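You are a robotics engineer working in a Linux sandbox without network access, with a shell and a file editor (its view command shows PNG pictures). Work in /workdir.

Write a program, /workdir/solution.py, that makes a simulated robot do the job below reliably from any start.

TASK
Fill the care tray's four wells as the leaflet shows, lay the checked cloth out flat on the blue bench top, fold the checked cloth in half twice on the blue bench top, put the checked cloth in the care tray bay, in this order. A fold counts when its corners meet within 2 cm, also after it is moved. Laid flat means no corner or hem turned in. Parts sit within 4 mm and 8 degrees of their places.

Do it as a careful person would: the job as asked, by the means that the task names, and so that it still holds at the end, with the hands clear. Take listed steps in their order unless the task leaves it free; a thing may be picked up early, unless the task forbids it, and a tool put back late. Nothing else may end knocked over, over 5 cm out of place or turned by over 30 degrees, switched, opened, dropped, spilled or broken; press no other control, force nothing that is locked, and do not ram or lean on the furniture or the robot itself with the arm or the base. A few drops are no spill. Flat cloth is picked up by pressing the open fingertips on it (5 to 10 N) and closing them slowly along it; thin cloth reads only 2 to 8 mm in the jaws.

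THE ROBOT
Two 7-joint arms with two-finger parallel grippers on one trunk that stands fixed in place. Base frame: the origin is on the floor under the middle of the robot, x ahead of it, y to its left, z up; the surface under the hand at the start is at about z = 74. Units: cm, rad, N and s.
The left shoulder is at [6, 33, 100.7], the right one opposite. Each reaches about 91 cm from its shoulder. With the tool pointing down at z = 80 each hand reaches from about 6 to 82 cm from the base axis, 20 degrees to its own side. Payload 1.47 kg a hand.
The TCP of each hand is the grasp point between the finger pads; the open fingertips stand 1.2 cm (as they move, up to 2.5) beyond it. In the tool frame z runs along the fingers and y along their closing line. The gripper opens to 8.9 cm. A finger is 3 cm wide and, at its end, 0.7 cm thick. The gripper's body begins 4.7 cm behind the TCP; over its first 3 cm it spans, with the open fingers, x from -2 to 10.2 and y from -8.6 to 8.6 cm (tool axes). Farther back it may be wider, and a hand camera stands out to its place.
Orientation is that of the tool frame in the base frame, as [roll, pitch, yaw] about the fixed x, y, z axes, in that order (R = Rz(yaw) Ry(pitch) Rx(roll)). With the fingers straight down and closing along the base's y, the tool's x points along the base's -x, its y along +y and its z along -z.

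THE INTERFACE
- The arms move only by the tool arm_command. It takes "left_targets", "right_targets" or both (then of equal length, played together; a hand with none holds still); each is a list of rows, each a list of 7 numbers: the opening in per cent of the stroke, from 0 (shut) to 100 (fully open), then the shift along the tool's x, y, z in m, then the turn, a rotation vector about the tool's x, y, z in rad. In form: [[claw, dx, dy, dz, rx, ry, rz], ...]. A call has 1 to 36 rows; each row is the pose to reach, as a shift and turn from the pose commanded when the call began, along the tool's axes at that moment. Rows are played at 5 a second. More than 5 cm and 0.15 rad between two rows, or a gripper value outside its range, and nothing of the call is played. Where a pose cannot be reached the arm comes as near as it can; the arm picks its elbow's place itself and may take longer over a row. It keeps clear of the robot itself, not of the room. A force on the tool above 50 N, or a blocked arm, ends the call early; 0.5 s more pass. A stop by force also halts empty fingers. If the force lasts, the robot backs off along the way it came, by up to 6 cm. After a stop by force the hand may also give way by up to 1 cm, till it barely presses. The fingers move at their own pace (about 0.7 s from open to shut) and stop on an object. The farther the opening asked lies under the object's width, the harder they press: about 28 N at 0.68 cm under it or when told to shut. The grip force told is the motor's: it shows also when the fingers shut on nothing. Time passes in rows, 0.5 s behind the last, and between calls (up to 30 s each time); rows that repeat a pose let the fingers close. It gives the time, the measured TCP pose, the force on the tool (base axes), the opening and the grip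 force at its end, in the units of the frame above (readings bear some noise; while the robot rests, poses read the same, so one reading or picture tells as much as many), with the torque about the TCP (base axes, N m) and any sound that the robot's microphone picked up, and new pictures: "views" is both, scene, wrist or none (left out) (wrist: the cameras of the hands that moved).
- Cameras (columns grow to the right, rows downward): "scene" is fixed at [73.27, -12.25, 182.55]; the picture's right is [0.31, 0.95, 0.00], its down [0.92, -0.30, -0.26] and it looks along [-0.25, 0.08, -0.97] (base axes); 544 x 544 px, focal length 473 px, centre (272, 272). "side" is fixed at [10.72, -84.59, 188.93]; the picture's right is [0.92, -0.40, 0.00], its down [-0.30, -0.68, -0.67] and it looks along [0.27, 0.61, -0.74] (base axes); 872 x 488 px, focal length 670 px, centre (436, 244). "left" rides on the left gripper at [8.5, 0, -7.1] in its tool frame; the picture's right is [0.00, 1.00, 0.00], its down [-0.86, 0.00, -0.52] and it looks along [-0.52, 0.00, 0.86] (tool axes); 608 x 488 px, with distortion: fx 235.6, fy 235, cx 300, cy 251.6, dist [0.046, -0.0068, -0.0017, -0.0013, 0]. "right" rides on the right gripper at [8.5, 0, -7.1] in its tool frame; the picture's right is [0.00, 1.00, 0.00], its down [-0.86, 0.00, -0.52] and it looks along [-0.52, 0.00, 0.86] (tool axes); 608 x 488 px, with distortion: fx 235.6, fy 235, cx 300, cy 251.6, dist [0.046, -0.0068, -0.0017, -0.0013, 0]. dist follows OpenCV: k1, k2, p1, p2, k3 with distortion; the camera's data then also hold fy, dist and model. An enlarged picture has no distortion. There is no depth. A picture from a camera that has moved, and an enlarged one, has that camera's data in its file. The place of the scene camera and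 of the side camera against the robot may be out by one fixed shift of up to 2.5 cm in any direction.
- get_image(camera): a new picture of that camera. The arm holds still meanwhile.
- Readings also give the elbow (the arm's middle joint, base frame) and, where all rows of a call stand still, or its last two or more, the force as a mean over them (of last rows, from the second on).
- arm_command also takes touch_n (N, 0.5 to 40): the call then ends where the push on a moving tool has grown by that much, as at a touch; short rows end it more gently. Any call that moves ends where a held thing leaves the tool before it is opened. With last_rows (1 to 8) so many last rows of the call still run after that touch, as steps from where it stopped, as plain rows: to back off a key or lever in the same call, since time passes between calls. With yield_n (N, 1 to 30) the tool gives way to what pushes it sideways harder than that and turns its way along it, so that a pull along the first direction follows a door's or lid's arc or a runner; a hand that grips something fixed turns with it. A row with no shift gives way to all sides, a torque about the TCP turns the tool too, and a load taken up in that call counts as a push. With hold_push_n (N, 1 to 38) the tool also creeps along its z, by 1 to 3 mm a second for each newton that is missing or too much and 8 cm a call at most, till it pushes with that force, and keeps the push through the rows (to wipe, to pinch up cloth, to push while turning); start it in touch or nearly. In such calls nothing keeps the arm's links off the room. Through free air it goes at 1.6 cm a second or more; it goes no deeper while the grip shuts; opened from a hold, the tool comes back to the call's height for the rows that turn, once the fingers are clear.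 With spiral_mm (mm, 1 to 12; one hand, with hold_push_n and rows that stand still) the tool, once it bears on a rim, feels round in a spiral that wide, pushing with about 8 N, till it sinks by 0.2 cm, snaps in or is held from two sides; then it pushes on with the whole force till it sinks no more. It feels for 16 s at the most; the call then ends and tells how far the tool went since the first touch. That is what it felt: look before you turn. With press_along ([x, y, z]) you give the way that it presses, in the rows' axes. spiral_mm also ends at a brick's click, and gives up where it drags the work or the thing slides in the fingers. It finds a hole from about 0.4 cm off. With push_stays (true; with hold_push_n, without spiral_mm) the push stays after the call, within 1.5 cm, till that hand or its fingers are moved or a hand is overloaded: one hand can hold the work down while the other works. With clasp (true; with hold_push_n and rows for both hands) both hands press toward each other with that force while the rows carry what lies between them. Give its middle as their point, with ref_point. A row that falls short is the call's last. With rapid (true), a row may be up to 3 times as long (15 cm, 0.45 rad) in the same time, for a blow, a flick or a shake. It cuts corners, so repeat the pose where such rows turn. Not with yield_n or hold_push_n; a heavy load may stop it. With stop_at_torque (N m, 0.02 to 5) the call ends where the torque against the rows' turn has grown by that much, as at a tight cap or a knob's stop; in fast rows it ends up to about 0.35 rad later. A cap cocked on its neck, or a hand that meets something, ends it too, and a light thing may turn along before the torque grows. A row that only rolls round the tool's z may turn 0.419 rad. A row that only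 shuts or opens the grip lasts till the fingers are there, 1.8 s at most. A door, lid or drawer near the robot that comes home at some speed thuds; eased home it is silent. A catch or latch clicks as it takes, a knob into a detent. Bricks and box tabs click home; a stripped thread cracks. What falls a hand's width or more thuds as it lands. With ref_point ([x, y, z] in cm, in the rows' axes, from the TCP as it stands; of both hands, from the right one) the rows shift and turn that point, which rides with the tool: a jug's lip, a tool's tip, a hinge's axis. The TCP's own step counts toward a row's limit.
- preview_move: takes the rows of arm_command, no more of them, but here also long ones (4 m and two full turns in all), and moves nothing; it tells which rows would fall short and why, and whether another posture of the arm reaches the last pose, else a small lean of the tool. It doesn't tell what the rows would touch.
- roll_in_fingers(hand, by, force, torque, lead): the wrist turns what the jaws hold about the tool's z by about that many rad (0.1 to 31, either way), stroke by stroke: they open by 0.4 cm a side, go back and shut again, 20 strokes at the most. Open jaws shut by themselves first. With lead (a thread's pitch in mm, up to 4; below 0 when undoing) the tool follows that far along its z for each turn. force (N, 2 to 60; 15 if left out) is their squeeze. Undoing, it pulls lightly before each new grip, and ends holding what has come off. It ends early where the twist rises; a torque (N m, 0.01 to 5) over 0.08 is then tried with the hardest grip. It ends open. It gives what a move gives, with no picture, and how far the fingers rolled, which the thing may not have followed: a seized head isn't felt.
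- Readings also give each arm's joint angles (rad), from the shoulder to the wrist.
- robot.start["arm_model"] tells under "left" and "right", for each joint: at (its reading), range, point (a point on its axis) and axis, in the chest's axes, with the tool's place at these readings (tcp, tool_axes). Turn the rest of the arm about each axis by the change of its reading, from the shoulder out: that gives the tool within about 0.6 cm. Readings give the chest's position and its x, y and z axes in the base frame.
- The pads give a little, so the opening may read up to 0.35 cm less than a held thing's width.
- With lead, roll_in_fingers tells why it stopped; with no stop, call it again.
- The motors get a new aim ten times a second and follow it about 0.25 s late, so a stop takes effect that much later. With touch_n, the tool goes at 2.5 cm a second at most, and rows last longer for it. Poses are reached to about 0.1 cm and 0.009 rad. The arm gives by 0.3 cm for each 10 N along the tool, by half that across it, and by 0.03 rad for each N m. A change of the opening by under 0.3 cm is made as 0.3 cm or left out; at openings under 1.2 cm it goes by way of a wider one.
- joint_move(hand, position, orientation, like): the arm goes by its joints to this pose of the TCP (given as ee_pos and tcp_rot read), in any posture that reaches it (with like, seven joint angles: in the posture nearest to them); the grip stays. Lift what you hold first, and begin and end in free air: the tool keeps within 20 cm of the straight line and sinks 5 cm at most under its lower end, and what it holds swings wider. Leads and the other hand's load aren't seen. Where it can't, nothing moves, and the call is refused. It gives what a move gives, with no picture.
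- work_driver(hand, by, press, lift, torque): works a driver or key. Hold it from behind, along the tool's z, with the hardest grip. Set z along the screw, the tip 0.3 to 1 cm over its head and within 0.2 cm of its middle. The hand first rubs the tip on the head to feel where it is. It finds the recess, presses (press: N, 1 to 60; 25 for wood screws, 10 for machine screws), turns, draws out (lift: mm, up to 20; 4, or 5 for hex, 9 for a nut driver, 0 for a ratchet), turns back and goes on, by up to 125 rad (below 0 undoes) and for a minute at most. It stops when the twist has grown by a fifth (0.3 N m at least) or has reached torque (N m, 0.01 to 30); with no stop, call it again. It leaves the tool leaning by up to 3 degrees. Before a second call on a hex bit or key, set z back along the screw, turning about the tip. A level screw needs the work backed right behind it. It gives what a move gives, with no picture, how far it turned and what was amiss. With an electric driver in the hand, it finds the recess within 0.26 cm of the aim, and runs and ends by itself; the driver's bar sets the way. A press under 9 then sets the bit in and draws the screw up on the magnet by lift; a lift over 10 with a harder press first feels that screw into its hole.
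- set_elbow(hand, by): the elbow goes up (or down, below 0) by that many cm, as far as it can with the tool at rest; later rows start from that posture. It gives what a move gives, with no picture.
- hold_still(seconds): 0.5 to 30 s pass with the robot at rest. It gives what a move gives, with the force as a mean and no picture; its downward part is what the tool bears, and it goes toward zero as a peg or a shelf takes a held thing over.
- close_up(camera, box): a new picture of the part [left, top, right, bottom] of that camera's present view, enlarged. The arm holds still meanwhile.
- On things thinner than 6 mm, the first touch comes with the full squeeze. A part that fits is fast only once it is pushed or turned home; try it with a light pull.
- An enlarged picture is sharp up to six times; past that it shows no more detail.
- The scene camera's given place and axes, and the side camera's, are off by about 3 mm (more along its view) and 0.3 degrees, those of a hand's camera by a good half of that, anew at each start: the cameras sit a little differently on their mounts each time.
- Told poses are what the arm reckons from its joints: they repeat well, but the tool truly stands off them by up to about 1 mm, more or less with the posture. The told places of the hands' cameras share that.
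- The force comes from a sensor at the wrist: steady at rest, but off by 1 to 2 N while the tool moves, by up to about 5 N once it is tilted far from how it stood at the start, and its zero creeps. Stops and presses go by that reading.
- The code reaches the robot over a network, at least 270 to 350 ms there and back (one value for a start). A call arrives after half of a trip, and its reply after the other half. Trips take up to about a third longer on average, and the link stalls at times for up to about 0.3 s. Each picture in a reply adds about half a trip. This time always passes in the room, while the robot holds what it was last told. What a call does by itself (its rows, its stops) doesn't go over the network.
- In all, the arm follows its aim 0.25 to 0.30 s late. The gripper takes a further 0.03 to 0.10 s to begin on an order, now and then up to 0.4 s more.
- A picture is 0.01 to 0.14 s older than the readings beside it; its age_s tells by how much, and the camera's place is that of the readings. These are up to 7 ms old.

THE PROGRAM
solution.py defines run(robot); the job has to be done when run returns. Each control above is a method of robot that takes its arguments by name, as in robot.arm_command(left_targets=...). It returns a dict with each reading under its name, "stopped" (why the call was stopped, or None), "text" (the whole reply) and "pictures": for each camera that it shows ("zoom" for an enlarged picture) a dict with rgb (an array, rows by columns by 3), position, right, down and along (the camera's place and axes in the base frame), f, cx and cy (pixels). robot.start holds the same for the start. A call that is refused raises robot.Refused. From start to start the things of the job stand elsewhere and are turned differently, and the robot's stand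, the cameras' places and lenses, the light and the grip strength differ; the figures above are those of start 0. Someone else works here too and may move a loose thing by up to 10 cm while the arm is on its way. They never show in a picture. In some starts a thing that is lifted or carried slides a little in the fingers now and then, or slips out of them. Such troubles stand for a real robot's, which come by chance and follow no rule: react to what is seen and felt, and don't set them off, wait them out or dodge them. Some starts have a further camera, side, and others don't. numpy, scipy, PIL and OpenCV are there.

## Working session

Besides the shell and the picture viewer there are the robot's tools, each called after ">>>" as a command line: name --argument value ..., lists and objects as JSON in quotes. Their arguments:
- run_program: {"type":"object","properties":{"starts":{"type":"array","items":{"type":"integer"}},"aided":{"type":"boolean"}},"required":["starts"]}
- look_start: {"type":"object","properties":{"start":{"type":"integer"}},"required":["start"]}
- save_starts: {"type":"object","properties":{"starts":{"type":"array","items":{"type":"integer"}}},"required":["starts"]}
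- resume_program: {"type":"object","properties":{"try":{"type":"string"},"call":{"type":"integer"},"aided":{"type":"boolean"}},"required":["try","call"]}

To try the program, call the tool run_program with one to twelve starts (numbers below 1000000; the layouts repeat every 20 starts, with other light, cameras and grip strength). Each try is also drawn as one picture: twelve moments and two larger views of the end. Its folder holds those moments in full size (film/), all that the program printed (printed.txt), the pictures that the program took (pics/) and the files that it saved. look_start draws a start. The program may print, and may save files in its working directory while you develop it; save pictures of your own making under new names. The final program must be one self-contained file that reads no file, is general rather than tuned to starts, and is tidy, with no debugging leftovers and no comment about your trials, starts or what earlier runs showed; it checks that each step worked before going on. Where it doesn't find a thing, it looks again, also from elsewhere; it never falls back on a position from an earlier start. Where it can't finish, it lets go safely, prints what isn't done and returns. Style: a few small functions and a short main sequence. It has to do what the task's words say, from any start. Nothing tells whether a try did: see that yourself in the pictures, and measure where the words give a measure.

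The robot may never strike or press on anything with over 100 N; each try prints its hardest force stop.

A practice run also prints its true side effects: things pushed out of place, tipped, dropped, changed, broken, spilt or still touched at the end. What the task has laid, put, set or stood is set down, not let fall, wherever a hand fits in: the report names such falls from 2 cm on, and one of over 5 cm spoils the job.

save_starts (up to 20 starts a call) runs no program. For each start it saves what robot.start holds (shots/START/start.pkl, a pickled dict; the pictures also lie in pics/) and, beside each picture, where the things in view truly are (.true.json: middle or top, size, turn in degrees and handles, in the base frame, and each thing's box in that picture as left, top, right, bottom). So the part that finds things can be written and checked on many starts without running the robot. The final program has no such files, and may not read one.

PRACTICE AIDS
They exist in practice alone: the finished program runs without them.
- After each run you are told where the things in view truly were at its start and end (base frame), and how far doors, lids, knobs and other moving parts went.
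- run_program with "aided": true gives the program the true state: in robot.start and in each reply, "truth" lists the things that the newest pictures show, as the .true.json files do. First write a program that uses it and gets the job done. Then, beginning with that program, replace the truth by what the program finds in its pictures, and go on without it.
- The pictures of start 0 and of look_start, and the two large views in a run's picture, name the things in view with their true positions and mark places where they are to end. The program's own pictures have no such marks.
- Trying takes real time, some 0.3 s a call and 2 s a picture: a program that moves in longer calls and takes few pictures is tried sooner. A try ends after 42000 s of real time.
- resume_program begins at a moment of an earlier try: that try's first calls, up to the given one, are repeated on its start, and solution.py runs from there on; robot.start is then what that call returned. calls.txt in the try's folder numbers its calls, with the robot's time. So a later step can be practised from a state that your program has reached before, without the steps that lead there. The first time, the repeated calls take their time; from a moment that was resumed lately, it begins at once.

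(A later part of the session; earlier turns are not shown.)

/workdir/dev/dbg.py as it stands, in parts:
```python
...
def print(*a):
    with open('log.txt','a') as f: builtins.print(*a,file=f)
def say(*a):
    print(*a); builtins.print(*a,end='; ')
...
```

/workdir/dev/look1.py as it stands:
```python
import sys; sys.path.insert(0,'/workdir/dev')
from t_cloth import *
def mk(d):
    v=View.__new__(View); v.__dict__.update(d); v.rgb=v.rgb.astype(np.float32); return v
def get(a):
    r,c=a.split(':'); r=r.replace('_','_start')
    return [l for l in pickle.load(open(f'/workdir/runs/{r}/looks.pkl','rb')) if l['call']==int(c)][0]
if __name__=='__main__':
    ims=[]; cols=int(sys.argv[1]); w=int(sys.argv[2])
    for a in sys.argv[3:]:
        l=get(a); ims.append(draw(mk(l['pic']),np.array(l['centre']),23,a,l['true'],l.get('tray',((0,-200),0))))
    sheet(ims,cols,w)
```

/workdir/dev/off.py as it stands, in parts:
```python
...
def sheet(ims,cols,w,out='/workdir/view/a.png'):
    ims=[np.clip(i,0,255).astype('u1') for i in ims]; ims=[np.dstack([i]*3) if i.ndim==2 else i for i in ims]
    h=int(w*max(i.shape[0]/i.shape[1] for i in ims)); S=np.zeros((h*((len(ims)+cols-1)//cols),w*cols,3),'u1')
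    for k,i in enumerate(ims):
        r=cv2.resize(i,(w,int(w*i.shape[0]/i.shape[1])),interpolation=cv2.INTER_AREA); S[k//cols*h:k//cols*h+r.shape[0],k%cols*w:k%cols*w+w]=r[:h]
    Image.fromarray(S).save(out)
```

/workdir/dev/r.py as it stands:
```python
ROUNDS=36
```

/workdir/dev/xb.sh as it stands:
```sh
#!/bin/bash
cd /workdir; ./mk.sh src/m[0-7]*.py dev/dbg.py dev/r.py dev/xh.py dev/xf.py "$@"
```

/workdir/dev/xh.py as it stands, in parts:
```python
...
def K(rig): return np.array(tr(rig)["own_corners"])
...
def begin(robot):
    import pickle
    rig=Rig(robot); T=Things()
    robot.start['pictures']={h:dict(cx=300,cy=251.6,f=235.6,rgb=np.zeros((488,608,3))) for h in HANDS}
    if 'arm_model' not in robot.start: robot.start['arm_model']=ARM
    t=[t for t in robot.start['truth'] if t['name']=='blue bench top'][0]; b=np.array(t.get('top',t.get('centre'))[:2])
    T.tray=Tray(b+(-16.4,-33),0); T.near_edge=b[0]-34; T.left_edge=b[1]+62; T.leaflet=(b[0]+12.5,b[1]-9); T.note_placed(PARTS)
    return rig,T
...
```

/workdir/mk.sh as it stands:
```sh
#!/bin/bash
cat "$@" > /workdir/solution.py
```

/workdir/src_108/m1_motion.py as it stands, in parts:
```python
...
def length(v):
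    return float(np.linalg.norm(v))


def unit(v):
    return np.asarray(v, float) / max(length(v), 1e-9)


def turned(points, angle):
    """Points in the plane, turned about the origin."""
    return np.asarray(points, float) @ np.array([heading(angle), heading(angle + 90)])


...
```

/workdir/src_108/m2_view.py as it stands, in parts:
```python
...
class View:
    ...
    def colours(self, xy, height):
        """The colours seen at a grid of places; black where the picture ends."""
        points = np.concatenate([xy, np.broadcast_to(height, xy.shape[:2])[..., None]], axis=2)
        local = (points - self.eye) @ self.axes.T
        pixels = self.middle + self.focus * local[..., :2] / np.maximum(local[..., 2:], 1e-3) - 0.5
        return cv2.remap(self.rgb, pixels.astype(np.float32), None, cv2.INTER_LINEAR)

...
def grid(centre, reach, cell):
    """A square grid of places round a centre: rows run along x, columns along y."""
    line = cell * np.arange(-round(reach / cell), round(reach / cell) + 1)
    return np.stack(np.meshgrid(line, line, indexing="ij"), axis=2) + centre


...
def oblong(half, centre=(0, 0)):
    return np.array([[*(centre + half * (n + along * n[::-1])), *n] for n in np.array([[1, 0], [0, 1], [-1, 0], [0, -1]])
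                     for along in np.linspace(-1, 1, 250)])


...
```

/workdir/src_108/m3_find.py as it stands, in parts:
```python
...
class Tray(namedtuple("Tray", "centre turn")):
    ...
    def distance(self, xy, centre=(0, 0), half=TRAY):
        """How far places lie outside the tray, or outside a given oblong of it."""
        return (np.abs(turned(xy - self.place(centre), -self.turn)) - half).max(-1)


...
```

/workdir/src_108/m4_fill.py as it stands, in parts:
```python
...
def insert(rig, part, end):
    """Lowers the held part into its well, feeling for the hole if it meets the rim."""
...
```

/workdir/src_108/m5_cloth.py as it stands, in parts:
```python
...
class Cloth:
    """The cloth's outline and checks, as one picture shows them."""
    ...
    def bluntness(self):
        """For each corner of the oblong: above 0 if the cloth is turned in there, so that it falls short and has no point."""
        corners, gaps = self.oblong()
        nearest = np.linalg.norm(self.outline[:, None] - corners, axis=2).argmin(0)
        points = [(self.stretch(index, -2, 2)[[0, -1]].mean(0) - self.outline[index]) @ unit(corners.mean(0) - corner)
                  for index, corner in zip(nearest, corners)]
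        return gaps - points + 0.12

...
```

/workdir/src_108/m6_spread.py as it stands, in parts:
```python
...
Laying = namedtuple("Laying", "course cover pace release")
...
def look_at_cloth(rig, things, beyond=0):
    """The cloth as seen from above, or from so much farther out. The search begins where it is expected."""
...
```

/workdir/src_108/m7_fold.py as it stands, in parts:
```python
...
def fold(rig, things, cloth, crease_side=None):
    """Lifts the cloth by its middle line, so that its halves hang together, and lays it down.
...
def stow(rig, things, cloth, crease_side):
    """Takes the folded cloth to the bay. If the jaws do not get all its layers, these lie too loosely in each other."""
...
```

```bash
cd /workdir && cat dev/t_f3.py; python3 dev/t_f3.py 096 103 107 2>&1 | tail -60; sed -n 85,185p src/m6_spread.py
```

```text
import sys,re,glob,numpy as np
np.set_printoptions(precision=1,suppress=True,linewidth=200)
for f in sorted(sum((glob.glob(f'/workdir/runs/{a}*/log.txt') for a in sys.argv[1:]),[])):
    L=open(f).read().split('\n'); hang=None; dbl=[]; pre=None
    for i,l in enumerate(L):
        if l.startswith('LOOK'): pre=l; dbl=[]
        if ' doubled ' in l: dbl.append((l.split()[1][0],eval(re.search(r'(\[.*?\])',l).group(1)),float(re.search(r'open ([-\d.]+)',l).group(1))))
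        if 'hang t' in l: hang=np.array(eval(re.search(r'corners (\[\[.*\]\])',l).group(1)))
        if l.startswith('FOLD2'):
            k0=np.array(eval(re.search(r'true \S+ (\[\[.*?\]\])',pre).group(1)))
            s='%s %s '%(f.split('/')[-2],re.search(r'call (\d+)',pre).group(1))+' '.join('%s z%.1f ln%s o%.2f'%(h,s[2],np.round(s[5:]).tolist(),o) for h,s,o in dbl)+' pre '+re.search(r'mism (\S+)',pre).group(1)
            if 'FAILED' in l or len(dbl)<2: print(s,'FAILED'); continue
            k=np.array(eval(L[i+1].split('z ')[1])); d=float(l.split()[1]); u=np.array([np.cos(np.radians(d)),np.sin(np.radians(d))])
            a=hang[:,:2]@u; a-=a.mean()
            low=[0,1] if a[:2].sum()>0 else [2,3]
            alt=[0,3] if a[[0,3]].sum()>0 else [1,2]
            if a[alt].sum()>a[low].sum(): low=alt
            up=[j for j in range(4) if j not in low]
            b=max(low,key=lambda j:k[j,0]); il=sum(low)-b
            t=[j for j in up if (j-b)%2][0]; iu=sum(up)-t; o=[b,il,iu,t]
            out=np.array(dbl[1][1][:2])-dbl[0][1][:2]; out/=np.linalg.norm(out); al=k0[b,:2]-k0[t,:2]; al/=np.linalg.norm(al)
            mid=lambda i,j:(k0[i,:2]+k0[j,:2])/2
            h=np.array(dbl[1][1][:2])
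            print(s,'| inset out/in %.1f %.1f'%((mid(b,t)-h)@out,(mid(il,iu)-h)@out),'off out/in %.1f %.1f'%((mid(b,t)-h)@al,(mid(il,iu)-h)@al),'| D %.1f %.1f'%(hang[b,2]-hang[il,2],hang[t,2]-hang[iu,2]),'B %.1f'%(k[b,0]-k[il,0]))
096_start105 204 l z7.5 ln[-0.0, 0.0] o0.43 r z1.2 ln[-10.0, 17.0] o0.53 pre 0.4 | inset out/in 2.0 1.7 off out/in -0.2 0.0 | D 0.5 0.5 B 0.8
096_start106 168 r z7.4 ln[-0.0, -0.0] o0.41 l z1.3 ln[-10.0, -17.0] o0.52 pre 0.6 | inset out/in 2.3 2.1 off out/in 0.2 0.5 | D 0.4 0.4 B 0.8
096_start107 189 r z7.4 ln[0.0, 0.0] o0.57 l z1.3 ln[-10.0, -17.0] o0.57 pre 0.2 | inset out/in 2.3 2.1 off out/in -0.1 -0.1 | D 0.1 0.7 B 0.6
096_start108 244 l z7.3 ln[-0.0, 0.0] o0.39 r z1.2 ln[-10.0, 17.0] o0.45 pre 0.5 | inset out/in 2.1 1.8 off out/in -0.4 -0.1 | D 1.6 1.1 B 1.9
096_start109 299 l z7.4 ln[-0.0, -0.0] o0.40 r z1.2 ln[-10.0, 17.0] o0.40 pre 0.2 | inset out/in 1.6 1.6 off out/in 0.1 -0.0 | D 0.6 3.6 B 1.2
096_start109 477 l z7.5 ln[-0.0, -0.0] o0.40 r z1.1 ln[-10.0, 17.0] o0.36 pre 0.8 | inset out/in 2.0 2.1 off out/in -0.5 0.0 | D 1.6 2.3 B 3.1
096_start110 284 l z7.4 ln[0.0, 0.0] o0.40 r z1.2 ln[-10.0, 17.0] o0.47 pre 0.8 | inset out/in 2.0 1.6 off out/in 0.6 0.1 | D 0.5 1.0 B 1.0
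096_start111 174 l z7.5 ln[0.0, 0.0] o0.41 r z1.2 ln[-10.0, 17.0] o0.51 pre 0.4 | inset out/in 2.2 1.9 off out/in -0.2 -0.3 | D 0.4 1.2 B 1.2
096_start112 169 l z7.5 ln[-0.0, 0.0] o0.46 r z1.1 ln[-10.0, 17.0] o0.61 pre 0.3 | inset out/in 2.0 1.8 off out/in 0.2 0.1 | D 0.3 1.0 B 0.6
096_start113 366 l z7.5 ln[-0.0, -0.0] o0.36 r z1.2 ln[-10.0, 17.0] o0.43 pre 0.3 | inset out/in 1.9 1.7 off out/in 0.4 0.5 | D 1.3 0.8 B 1.5
096_start116 287 l z7.4 ln[-0.0, 0.0] o0.24 r z1.2 ln[-10.0, 18.0] o0.88 pre 0.6 | inset out/in 2.2 1.8 off out/in 0.1 -0.4 | D 0.5 1.4 B 1.1
096_start116 408 l z7.5 ln[-0.0, -0.0] o0.44 r z1.2 ln[-10.0, 17.0] o0.44 pre 0.7 | inset out/in 1.9 1.6 off out/in -0.3 -0.5 | D 0.8 1.2 B 1.4
096_start118 232 r z7.4 ln[-0.0, -0.0] o0.47 l z1.2 ln[-10.0, -17.0] o0.44 pre 0.9 | inset out/in 2.0 1.6 off out/in -0.1 0.2 | D 0.9 0.9 B 1.0
096_start118 411 r z7.4 ln[-0.0, -0.0] o0.40 l z1.2 ln[-10.0, -17.0] o0.40 pre 0.7 | inset out/in 1.8 1.8 off out/in 0.2 -0.4 | D 0.1 2.8 B 0.5
103_start114 200 r z7.5 ln[-0.0, -0.0] o0.41 l z1.2 ln[-10.0, -17.0] o0.48 pre 0.4 | inset out/in 3.0 2.9 off out/in -0.4 -0.2 | D 0.8 0.9 B 1.3
103_start115 204 l z7.4 ln[-0.0, -0.0] o0.43 r z1.2 ln[-10.0, 17.0] o0.68 pre 0.4 | inset out/in 3.0 2.7 off out/in 0.0 -0.2 | D -0.1 1.1 B 0.5
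103_start117 198 l z7.4 ln[-0.0, 0.0] o0.39 r z1.2 ln[-10.0, 17.0] o0.84 pre 0.2 | inset out/in 2.8 2.8 off out/in 0.3 0.1 | D 0.4 0.9 B 0.6
103_start119 191 l z7.5 ln[-0.0, 0.0] o0.40 r z1.2 ln[-10.0, 17.0] o0.48 pre 0.3 | inset out/in 3.2 3.1 off out/in 0.1 0.2 | D 0.5 0.9 B 0.9
103_start120 170 l z7.5 ln[-0.0, -0.0] o0.40 r z1.2 ln[-10.0, 17.0] o0.82 pre 0.5 | inset out/in 3.0 3.0 off out/in 0.3 -0.2 | D 0.4 1.3 B 0.7
103_start121 187 l z7.5 ln[0.0, 0.0] o0.40 r z1.2 ln[-10.0, 17.0] o0.43 pre 0.4 | inset out/in 2.8 2.6 off out/in -0.1 -0.2 | D 0.8 1.0 B 1.0
103_start122 209 l z7.4 ln[-0.0, -0.0] o0.40 r z1.2 ln[-10.0, 17.0] o0.44 pre 0.3 | inset out/in 2.6 2.6 off out/in -0.2 -0.1 | D 0.9 1.1 B 0.9
103_start123 321 r z7.4 ln[-0.0, 0.0] o0.39 l z1.3 ln[-10.0, -17.0] o0.44 pre 1.1 | inset out/in 3.1 2.9 off out/in 0.6 -0.1 | D 0.7 2.8 B 1.0
103_start124 271 l z7.5 ln[-0.0, 0.0] o0.47 r z1.2 ln[-10.0, 17.0] o0.66 pre 0.6 | inset out/in 2.9 2.5 off out/in -0.0 -0.3 | D -0.1 1.0 B 0.7
103_start138 179 r z7.4 ln[-0.0, -0.0] o0.41 l z1.2 ln[-10.0, -17.0] o0.61 pre 0.6 | inset out/in 2.8 2.5 off out/in 0.1 0.2 | D 0.9 1.9 B 1.6
103_start138 391 r z7.3 ln[-0.0, -0.0] o0.41 l z1.2 ln[-10.0, -17.0] o0.64 pre 0.7 | inset out/in 2.7 2.5 off out/in 0.2 -0.3 | D 0.3 1.6 B 0.6
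107_start125 205 l z7.4 ln[-0.0, 0.0] o0.37 r z1.2 ln[-10.0, 17.0] o0.48 pre 0.7 | inset out/in 2.9 2.8 off out/in 0.1 -0.4 | D -0.1 2.8 B 0.5
107_start125 328 l z7.4 ln[-0.0, 0.0] o0.39 r z1.2 ln[-10.0, 17.0] o0.53 pre 0.3 | inset out/in 2.8 2.7 off out/in -0.0 0.1 | D 0.5 0.7 B 1.1
107_start128 170 l z7.5 ln[-0.0, -0.0] o0.41 r z1.2 ln[-10.0, 17.0] o0.71 pre 0.5 | inset out/in 3.0 2.9 off out/in 0.2 -0.2 | D 0.5 1.5 B 0.1
107_start128 351 l z7.5 ln[-0.0, 0.0] o0.41 r z1.2 ln[-10.0, 18.0] o0.52 pre 1.3 | inset out/in 2.5 2.8 off out/in 0.6 -0.2 | D -0.1 1.3 B 0.5
107_start130 189 l z7.4 ln[-0.0, 0.0] o0.44 r z1.3 ln[-10.0, 17.0] o0.48 pre 0.5 | inset out/in 3.0 2.7 off out/in -0.2 0.2 | D 1.0 0.7 B 1.7
107_start152 193 l z7.5 ln[0.0, -0.0] o0.41 r z1.2 ln[-10.0, 17.0] o0.65 pre 1.0 | inset out/in 3.0 2.7 off out/in 0.7 -0.0 | D 0.3 1.6 B 0.5
107_start152 350 l z7.5 ln[0.0, 0.0] o0.44 r z1.2 ln[-10.0, 18.0] o0.53 pre 0.9 | inset out/in 3.0 2.8 off out/in 0.8 0.0 | D 0.2 1.2 B 0.9
107_start153 209 l z7.5 ln[-0.0, 0.0] o0.38 r z1.2 ln[-10.0, 18.0] o0.59 pre 0.6 | inset out/in 2.8 2.9 off out/in -0.3 0.1 | D 0.5 1.0 B 0.9
107_start154 195 r z7.5 ln[-0.0, -0.0] o0.41 l z1.2 ln[-10.0, -17.0] o0.49 pre 0.4 | inset out/in 3.1 2.8 off out/in -0.0 -0.1 | D 0.6 0.8 B 1.4
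107_start155 171  pre 0.3 FAILED
107_start155 452 l z7.4 ln[0.0, 0.0] o0.40 r z1.2 ln[-10.0, 17.0] o0.80 pre 0.6 | inset out/in 2.7 2.5 off out/in -0.5 -0.2 | D 0.8 0.6 B 1.0
107_start156 172 l z7.4 ln[-0.0, -0.0] o0.40 r z1.2 ln[-10.0, 18.0] o0.44 pre 0.5 | inset out/in 2.7 2.6 off out/in 0.0 0.2 | D 1.0 0.7 B 1.8
107_start157 197  pre 2.8 FAILED
107_start157 214 l z7.4 ln[-0.0, -0.0] o0.36 r z1.3 ln[-9.0, 18.0] o0.77 pre 2.7 | inset out/in 2.5 2.7 off out/in 1.5 0.1 | D 0.4 0.6 B 0.9
107_start158 204 r z7.4 ln[-0.0, -0.0] o0.42 l z1.3 ln[-10.0, -17.0] o0.46 pre 0.5 | inset out/in 2.9 2.7 off out/in -0.1 -0.0 | D 1.7 1.7 B 1.8
107_start158 378  pre 2.8 FAILED
107_start159 270 l z7.5 ln[-0.0, 0.0] o0.40 r z1.2 ln[-10.0, 17.0] o0.55 pre 0.4 | inset out/in 3.1 3.1 off out/in -0.2 -0.0 | D 1.0 1.1 B 1.6
107_start178 179 r z7.5 ln[0.0, -0.0] o0.45 l z1.2 ln[-10.0, -17.0] o0.72 pre 0.2 | inset out/in 2.6 2.5 off out/in -0.1 0.0 | D 0.8 0.7 B 1.1
    home = home_of(things)
    middles = grid(home, 18, 1.5).reshape(-1, 2)
    cover = turned([(ahead, way * side) for ahead, side in laying.cover for way in (-1, 1)], direction)
    margins = [things.free_bench(middles[:, None] + cover).min(1) - 1]
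    for hand, course in courses.items():
        for s in [*course[1:], *np.linspace(course[-3], course[-1], 4)[1:3]]:
            leaning = s.copy()
            leaning[5:] += (15 if s[2] < 5 else 30 - length(s[5:])) * heading(bearing(hand, s[:2] + home))
            margins.append(0.6 * reach_left(hand, leaning, middles))
            if s[2] < 25:
                margins.append(things.room(hand_points(s) + np.c_[middles, np.zeros(len(middles))][:, None]) - 1)
        margins.append(0.6 * (41.5 - reach_left(hand, course[-1], middles)) + 1.5)
        if laying is FIRST_FOLD:
            next_pinch = 7 * heading(direction) * SIDE[hand] * np.sign(heading(direction)[1])
            margins.append(0.6 * reach_left(hand, spot(next_pinch, 0.5, 0, 0), middles) - 0.5)
    upright = np.min([reach_left(hand, course[-1], middles) for hand, course in courses.items()], axis=0)
    merits = np.minimum(np.min(margins, axis=0), 1.5) + 0.25 * np.minimum(upright, 1) - 0.05 * np.linalg.norm(middles - home, axis=1)
    return middles[np.argmax(merits)], merits.max()


def can_pinch(things, hand, s):
    return (reach_left(hand, s)[0] > 0 and things.room(hand_points(s)) > 0
            and s[0] > things.near_edge + 1.5 and s[1] < things.left_edge - 1.5)


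def hands_clear(ways):
    """Whether two hands keep clear of each other at each spot of their ways."""
    return len(ways) == 1 or all(spatial.distance.cdist(hand_points(a), hand_points(b)).min() > 1.2
                                 for a, b in zip(*ways.values()))


def plans(things, pinches, laying, facing, directions, merit=0, width=None):
    """Plans to pinch the cloth and lay it with its facing side toward each of some directions."""
    centre = np.mean([pinch.xy for pinch in pinches.values()], axis=0)
    span = np.ptp([pinch.xy @ heading(facing + 90) for pinch in pinches.values()])
    width = span if width is None else width
    height = min(laying.course[0][1], 20 if span else np.inf)
    for rank, direction in enumerate(directions):
        ways, worth = {}, merit - 0.15 * rank
        for hand, (xy, own, opening, slope) in pinches.items():
            side = np.sign(round((xy - centre) @ heading(facing + 90)))
            yaw, aside = facing + 90 * side, side * max(14 - span / 2, 0) * heading(facing + 90)
            first, lower_by = yaw + wrap(own - facing), 0.06 * length(slope)
            way = [spot(xy + aside, 16, first, opening), spot(xy + 0.07 * slope, 0.5, first, opening, slope),
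                   spot(xy, RIDGE - lower_by, first, 0), spot(xy, height - lower_by, yaw, 0)]
            for apart, (ahead, high, lead) in [(min(span, width), laying.course[0])] + [(width, p) for p in laying.course]:
                way.append(spot(home_of(things) + turned((ahead, side * apart / 2), direction), max(high - lower_by, min(high, 0.8)),
                                yaw + wrap(direction - facing), 0, -lead * heading(direction)))
            way = np.array(way)
            turn, ease = best_way_round(things, hand, way[ONTO:], 0.4 * abs(side) + 9 * (0 < span < 24), settled=1)
            way[:, 3] += turn
            way[ONTO] = reaching(hand, way[ONTO], level=True)
            way[ACROSS:, :2] -= home_of(things)
            ways[hand], worth = way, worth + ease - 0.1 * length(way[ONTO, 5:] - slope)
        middle, room = best_middle(things, laying, {hand: way[TAUT:] for hand, way in ways.items()}, direction)
        for way in ways.values():
            way[ACROSS:, :2] += middle
        if room > -4 and hands_clear(ways) and all(
                can_pinch(things, hand, way[ONTO]) and winding(hand, way) < 170 for hand, way in ways.items()):
            yield Plan(worth + room, ways, middle, direction, laying)


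def pair_plans(things, a, b, laying, slants, merit=0, width=None):
    """Plans for two pinches, with either hand at the first. They lay the cloth at each of some slants
    from the course that has the hands side by side."""
    for hands in (HANDS, HANDS[::-1]):
        pinches = dict(zip(hands, (a, b)))
        pair = angle_of(pinches["left"].xy - pinches["right"].xy)
        awkward = abs(wrap(pair - 90 - np.mean([bearing(hand, pinch.xy) for hand, pinch in pinches.items()])))
        across = 1 if wrap(pair - angle_of(heading(a.facing) + heading(b.facing))) > 0 else -1
        if awkward < 105:
            yield from plans(things, pinches, laying, pair - 90 * across,
                             90 - 90 * across + np.array(slants), merit - (awkward / 80) ** 2, width)


def first_possible(rig, choices):
    """The best of some plans that the arms can follow, with an idle hand out of the way, or None."""
    ranked = sorted(choices, key=lambda plan: -plan.merit)
    for plan in islice((plan for plan in ranked if hands_clear(rig.paths(plan.ways, 4, 12))), 8):
        for hand in set(HANDS) - set(plan.ways):
            park(rig, hand)
        if rig.can_move(plan.ways):
            if DEBUG: print('  plan merit %.1f' % plan.merit, plan.middle.round(), plan.direction, {h: np.round(w[[1, 4, -1]][:, [0, 1, 3]]).tolist() for h, w in plan.ways.items()})
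            return plan
    return None


def holding(rig, hands, plies=1):
    return all(rig.opening(hand) > (plies - 0.5) * PLY for hand in hands)


def closing(rig, spots, drift):
    """For each hand, the spots in which its fingers close along the bench while it drifts by so much."""
    return {hand: [spot(s[:2] + np.array(drift) * (1 - grip / s[4]), rig.at(hand)[2], s[3], grip, s[5:])
                   for grip in [s[4]] * 5 + list(np.arange(s[4] - 7, 14, -7)) + [0] * 4] for hand, s in spots.items()}


def unpinch(rig, spots, drift=(0, 0)):
    """Opens the fingers while they press on the cloth, which smooths their pleats out again."""
    rig.play({hand: path[:2:-1] for hand, path in closing(rig, spots, drift).items()}, hold_push_n=4)
    rig.move({hand: [rig.shifted(hand, up=4)] for hand in spots}, step=2)
```

```bash
cd /workdir && grep -n "close_up\|preview" runs/108_start162/calls.txt | sed -n '/ 4[0-9][0-9]\./p' && cat > dev/x43.py <<'E'
def cc(*a): pass
def st(rig,tag):
    k=K(rig); d=lambda a,b: length(k[a]-k[b]); p=min([d(0,1),d(2,3)],[d(2,1),d(0,3)],key=max)
    say('\n'+tag,'z',k[:,2]-74,'pairs',np.array(p),'all',np.round(spatial.distance.pdist(k).max(),1))
def go(robot,views=(),second=True,bay=False):
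    rig,T=begin(robot); T.cloth=K(rig)[:,:2].mean(0); st(rig,'flat')
    for b in views: look_at_cloth(rig,T,beyond=b)
    cloth=look_at_cloth(rig,T)
    try:
        cloth,side=fold(rig,T,cloth); st(rig,'f1'); k=K(rig); r=turned(k[:,:2]-k[:,:2].mean(0),-side); say(r)
        if second:
            cloth,side=fold(rig,T,cloth,side); st(rig,'f2')
            if bay: stow(rig,T,cloth,side); st(rig,'bay')
    except Undone as e: st(rig,str(e))
E
cat > dev/x44.py <<'E'
def run(robot): go(robot,(16,-16),second=False)
E
dev/xb.sh dev/x43.py dev/x44.py
```

```text
166:166 402.2 s close_up
177:177 428.9 s close_up
188:188 452.4 s close_up
189:189 456.1 s preview_move
190:190 459.5 s preview_move
207:207 499.9 s close_up
```

>>> resume_program --try "108_start162" --call 188 --aided true

```text
start 162: the program ran to its end; ended at 505 s after 24 calls; force stops 0; side effects: none; picture: runs/110_start162/film.png
truly, at the start (base frame, cm): flax oil bottle middle [59.7, -39.8, 78.9], turned 18.0 degrees; wax tin middle [56.9, 8.3, 75.7], turned 19.0 degrees; scouring salt jar middle [65.5, -24.8, 77.5], turned 177.0 degrees; pot brush middle [59.8, -3.4, 77.5], turned -91.0 degrees; checked cloth middle [58.6, 44.3, 75.7], its own corners [[53.2, 51.0, 74.1], [46.3, 44.6, 75.2], [68.2, 44.4, 74.1], [64.5, 54.7, 74.1]], 28% lying open; blue bench top top [63.0, 10.0, 74.0], turned -90.0 degrees; care tray bay top [43.5, -23.0, 74.6], turned -90.0 degrees; care tray middle [46.6, -23.0, 75.4], turned -90.0 degrees
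truly, at the end (base frame, cm): flax oil bottle middle [57.5, -14.8, 80.3], turned 14.0 degrees; wax tin middle [57.5, -20.4, 77.1], turned -81.0 degrees; scouring salt jar middle [57.5, -25.8, 78.9], turned -121.0 degrees; pot brush middle [57.5, -31.2, 78.9], turned -150.0 degrees; checked cloth middle [51.8, 17.4, 74.3], its own corners [[40.6, 2.5, 74.1], [41.3, 2.2, 74.1], [70.5, 18.8, 74.3], [70.1, 18.8, 74.1]], 51% lying open; blue bench top top [63.0, 10.0, 74.0], turned -90.0 degrees; care tray bay top [43.5, -23.0, 74.6], turned -90.0 degrees

flat z [0.1, 0.1, 0.1, 1.7] pairs [33.5, 33.1] all 47.4; 2: 104% 4: 102% 6: 102% FOLD1 120; 24: 53% (0.8) 
f1 z [0.1, 0.1, 0.3, 0.1] pairs [0.8, 0.4] all 34.1; [[0.5, 17.0], [-0.1, 16.6], [-0.3, -17.0], [-0.1, -16.6]];
```

```bash
cd /workdir && cat > dev/t_par.py <<'E'
import sys; sys.path.insert(0,'/workdir/dev')
from look1 import *
np.set_printoptions(precision=2,suppress=True,linewidth=200)
ims=[]
for a in sys.argv[1:]:
    l=get(a); v=mk(l['pic']); k=l['true']; tray=Tray(np.array(l['tray'][0]),l['tray'][1]); c=np.array(l['centre'])
    cl=Cloth(v,grid(c,32,.1),tray,0); co,g=cl.oblong()
    tips=np.array([cl.outline[np.argmax(cl.outline@unit(q[:2]-c))] for q in k])
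    o=[np.argmin(np.linalg.norm(co-q[:2],axis=1)) for q in k]
    print(a,v.eye,'z',k[:,2]-74,'tip-true',(tips-k[:,:2]).round(2).tolist(),'blunt',cl.bluntness()[o])
    for q in k:
        cc=q[:2]+unit(c-q[:2])*3; r=6
        im=(255*(v.colours(grid(cc,r,.03),0.2)/255)**0.8)[::-1,::-1].astype('u1').copy()
        cv2.putText(im,a+' z%.1f'%(q[2]-74),(3,20),0,.65,(255,255,0),2); ims.append(im)
sheet(ims,4,330)
E
python3 dev/t_par.py 110_162:2 110_162:4 110_162:6
```

```text
110_162:2 [56.64 12.91 47.49] z [0.1 0.1 0.1 1.7] tip-true [[0.05, 0.16], [-0.13, 0.2], [-0.25, 0.17], [0.25, 0.31]] blunt [ 0.51  1.76 -0.94  2.23]
110_162:4 [32.81 -8.52 47.53] z [0.1 0.1 0.1 1.7] tip-true [[0.35, 0.14], [0.1, 0.29], [-1.01, 0.12], [-0.02, 1.19]] blunt [-1.08 -0.64  0.42 -0.54]
110_162:6 [44.84  2.51 47.52] z [0.1 0.1 0.1 1.7] tip-true [[0.1, 0.19], [0.03, 0.3], [-0.15, 0.27], [-0.5, 0.8]] blunt [-1.02 -0.67 -0.96 -0.82]
```

View /workdir/view/a.png

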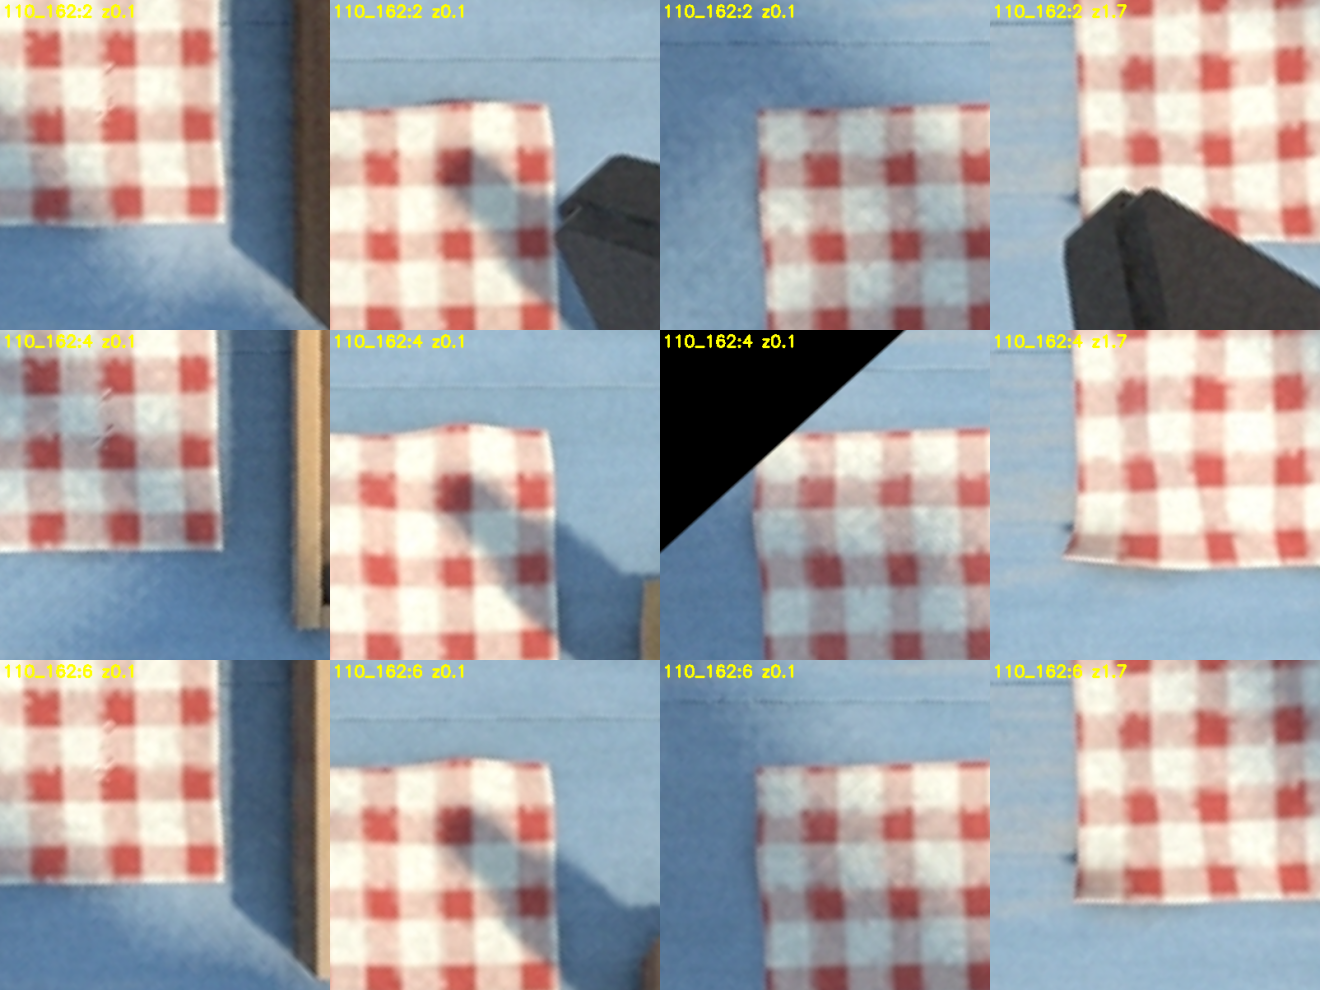

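```bash
cd /workdir && cat > dev/x44.py <<'E'
FIRST_FOLD = Laying(((-15, 20, 15), (-15, 17.5, 15), (-7, 8.5, 20), (4, 2.2, 25), (7.5, 1.4, 25)), ((-11, 17), (9, 17)), 14, 30)
def run(robot): go(robot,bay=True)
E
dev/xb.sh dev/x43.py dev/x44.py
```

```text
(no output)
```

>>> resume_program --try "108_start162" --call 188 --aided true

```text
start 162: the program ran to its end; ended at 539 s after 37 calls; force stops 0; side effects: none; picture: runs/111_start162/film.png
truly, at the start (base frame, cm): flax oil bottle middle [59.7, -39.8, 78.9], turned 18.0 degrees; wax tin middle [56.9, 8.3, 75.7], turned 19.0 degrees; scouring salt jar middle [65.5, -24.8, 77.5], turned 177.0 degrees; pot brush middle [59.8, -3.4, 77.5], turned -91.0 degrees; checked cloth middle [58.6, 44.3, 75.7], its own corners [[53.2, 51.0, 74.1], [46.3, 44.6, 75.2], [68.2, 44.4, 74.1], [64.5, 54.7, 74.1]], 28% lying open; blue bench top top [63.0, 10.0, 74.0], turned -90.0 degrees; care tray bay top [43.5, -23.0, 74.6], turned -90.0 degrees; care tray middle [46.6, -23.0, 75.4], turned -90.0 degrees
truly, at the end (base frame, cm): flax oil bottle middle [57.5, -14.8, 80.3], turned 14.0 degrees; wax tin middle [57.5, -20.4, 77.1], turned -81.0 degrees; scouring salt jar middle [57.5, -25.8, 78.9], turned -121.0 degrees; pot brush middle [57.5, -31.2, 78.9], turned -150.0 degrees; checked cloth middle [51.1, 18.9, 74.3], its own corners [[39.8, 4.4, 74.1], [40.3, 4.4, 74.2], [69.4, 20.6, 74.1], [66.9, 21.0, 74.1]], 50% lying open; blue bench top top [63.0, 10.0, 74.0], turned -90.0 degrees; care tray bay top [43.5, -23.0, 74.6], turned -90.0 degrees

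flat z [0.1, 0.1, 0.1, 1.7] pairs [33.5, 33.1] all 47.4; 2: 102% FOLD1 120; 20: 53% (2.5) 
f1 z [0.1, 0.2, 0.1, 0.1] pairs [0.6, 2.5] all 34.0; [[-0.1, 16.6], [-0.5, 16.2], [-0.5, -17.4], [1.1, -15.5]]; FOLD2 FAILED 195; 37: 50% (2.5) 
the cloth is not folded z [0.1, 0.2, 0.1, 0.1] pairs [0.5, 2.5] all 33.7;
```

>>> resume_program --try "107_start158" --call 359 --aided true

```text
start 158: the program ran to its end; ended at 1064 s after 42 calls; force stops 0; side effects: none; picture: runs/112_start158/film.png
truly, at the start (base frame, cm): flax oil bottle middle [55.9, -57.5, 78.9], turned 161.0 degrees; wax tin middle [53.2, -23.1, 75.7], turned 21.0 degrees; scouring salt jar middle [59.1, -49.4, 77.5], turned -178.0 degrees; pot brush middle [61.5, -9.0, 77.5], turned -175.0 degrees; checked cloth middle [41.6, 27.5, 75.8], its own corners [[38.5, 32.4, 74.1], [30.9, 29.7, 75.2], [48.1, 27.5, 74.9], [52.6, 33.6, 74.1]], 25% lying open; blue bench top top [53.0, -10.0, 74.0], turned -90.0 degrees; care tray bay top [33.6, -43.0, 74.6], turned -90.0 degrees; care tray middle [36.6, -43.0, 75.4], turned -90.0 degrees; leaflet middle [75.7, -46.7, 87.3], turned -90.0 degrees
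truly, at the end (base frame, cm): flax oil bottle middle [47.4, -34.8, 80.3], turned 155.0 degrees; wax tin middle [47.4, -40.2, 77.1], turned -21.0 degrees; scouring salt jar middle [47.5, -46.0, 78.9], turned 179.0 degrees; pot brush middle [47.4, -51.4, 78.9], turned -172.0 degrees; checked cloth middle [47.9, 1.0, 74.9], its own corners [[40.5, 13.9, 74.2], [62.9, 0.5, 74.4], [63.9, -0.8, 74.2], [41.1, 11.4, 74.1]], 37% lying open; blue bench top top [53.0, -10.0, 74.0], turned -90.0 degrees; care tray bay top [33.5, -43.0, 74.6], turned -90.0 degrees

flat z [0.3, 0.3, 0.1, 1.7] pairs [33.4, 33.3] all 47.8; 2: 102% FOLD1 240; 20: 52% (2.9) 
f1 z [0.2, 0.6, 0.5, 0.1] pairs [0.7, 2.9] all 34.3; [[-0.6, -17.6], [-0.5, 16.2], [-0.2, 16.7], [1.3, -15.3]]; FOLD2 FAILED 195; 42: 37% (2.6) 
the cloth is not folded z [0.2, 0.4, 0.2, 0.1] pairs [1.7, 2.6] all 27.6;
```

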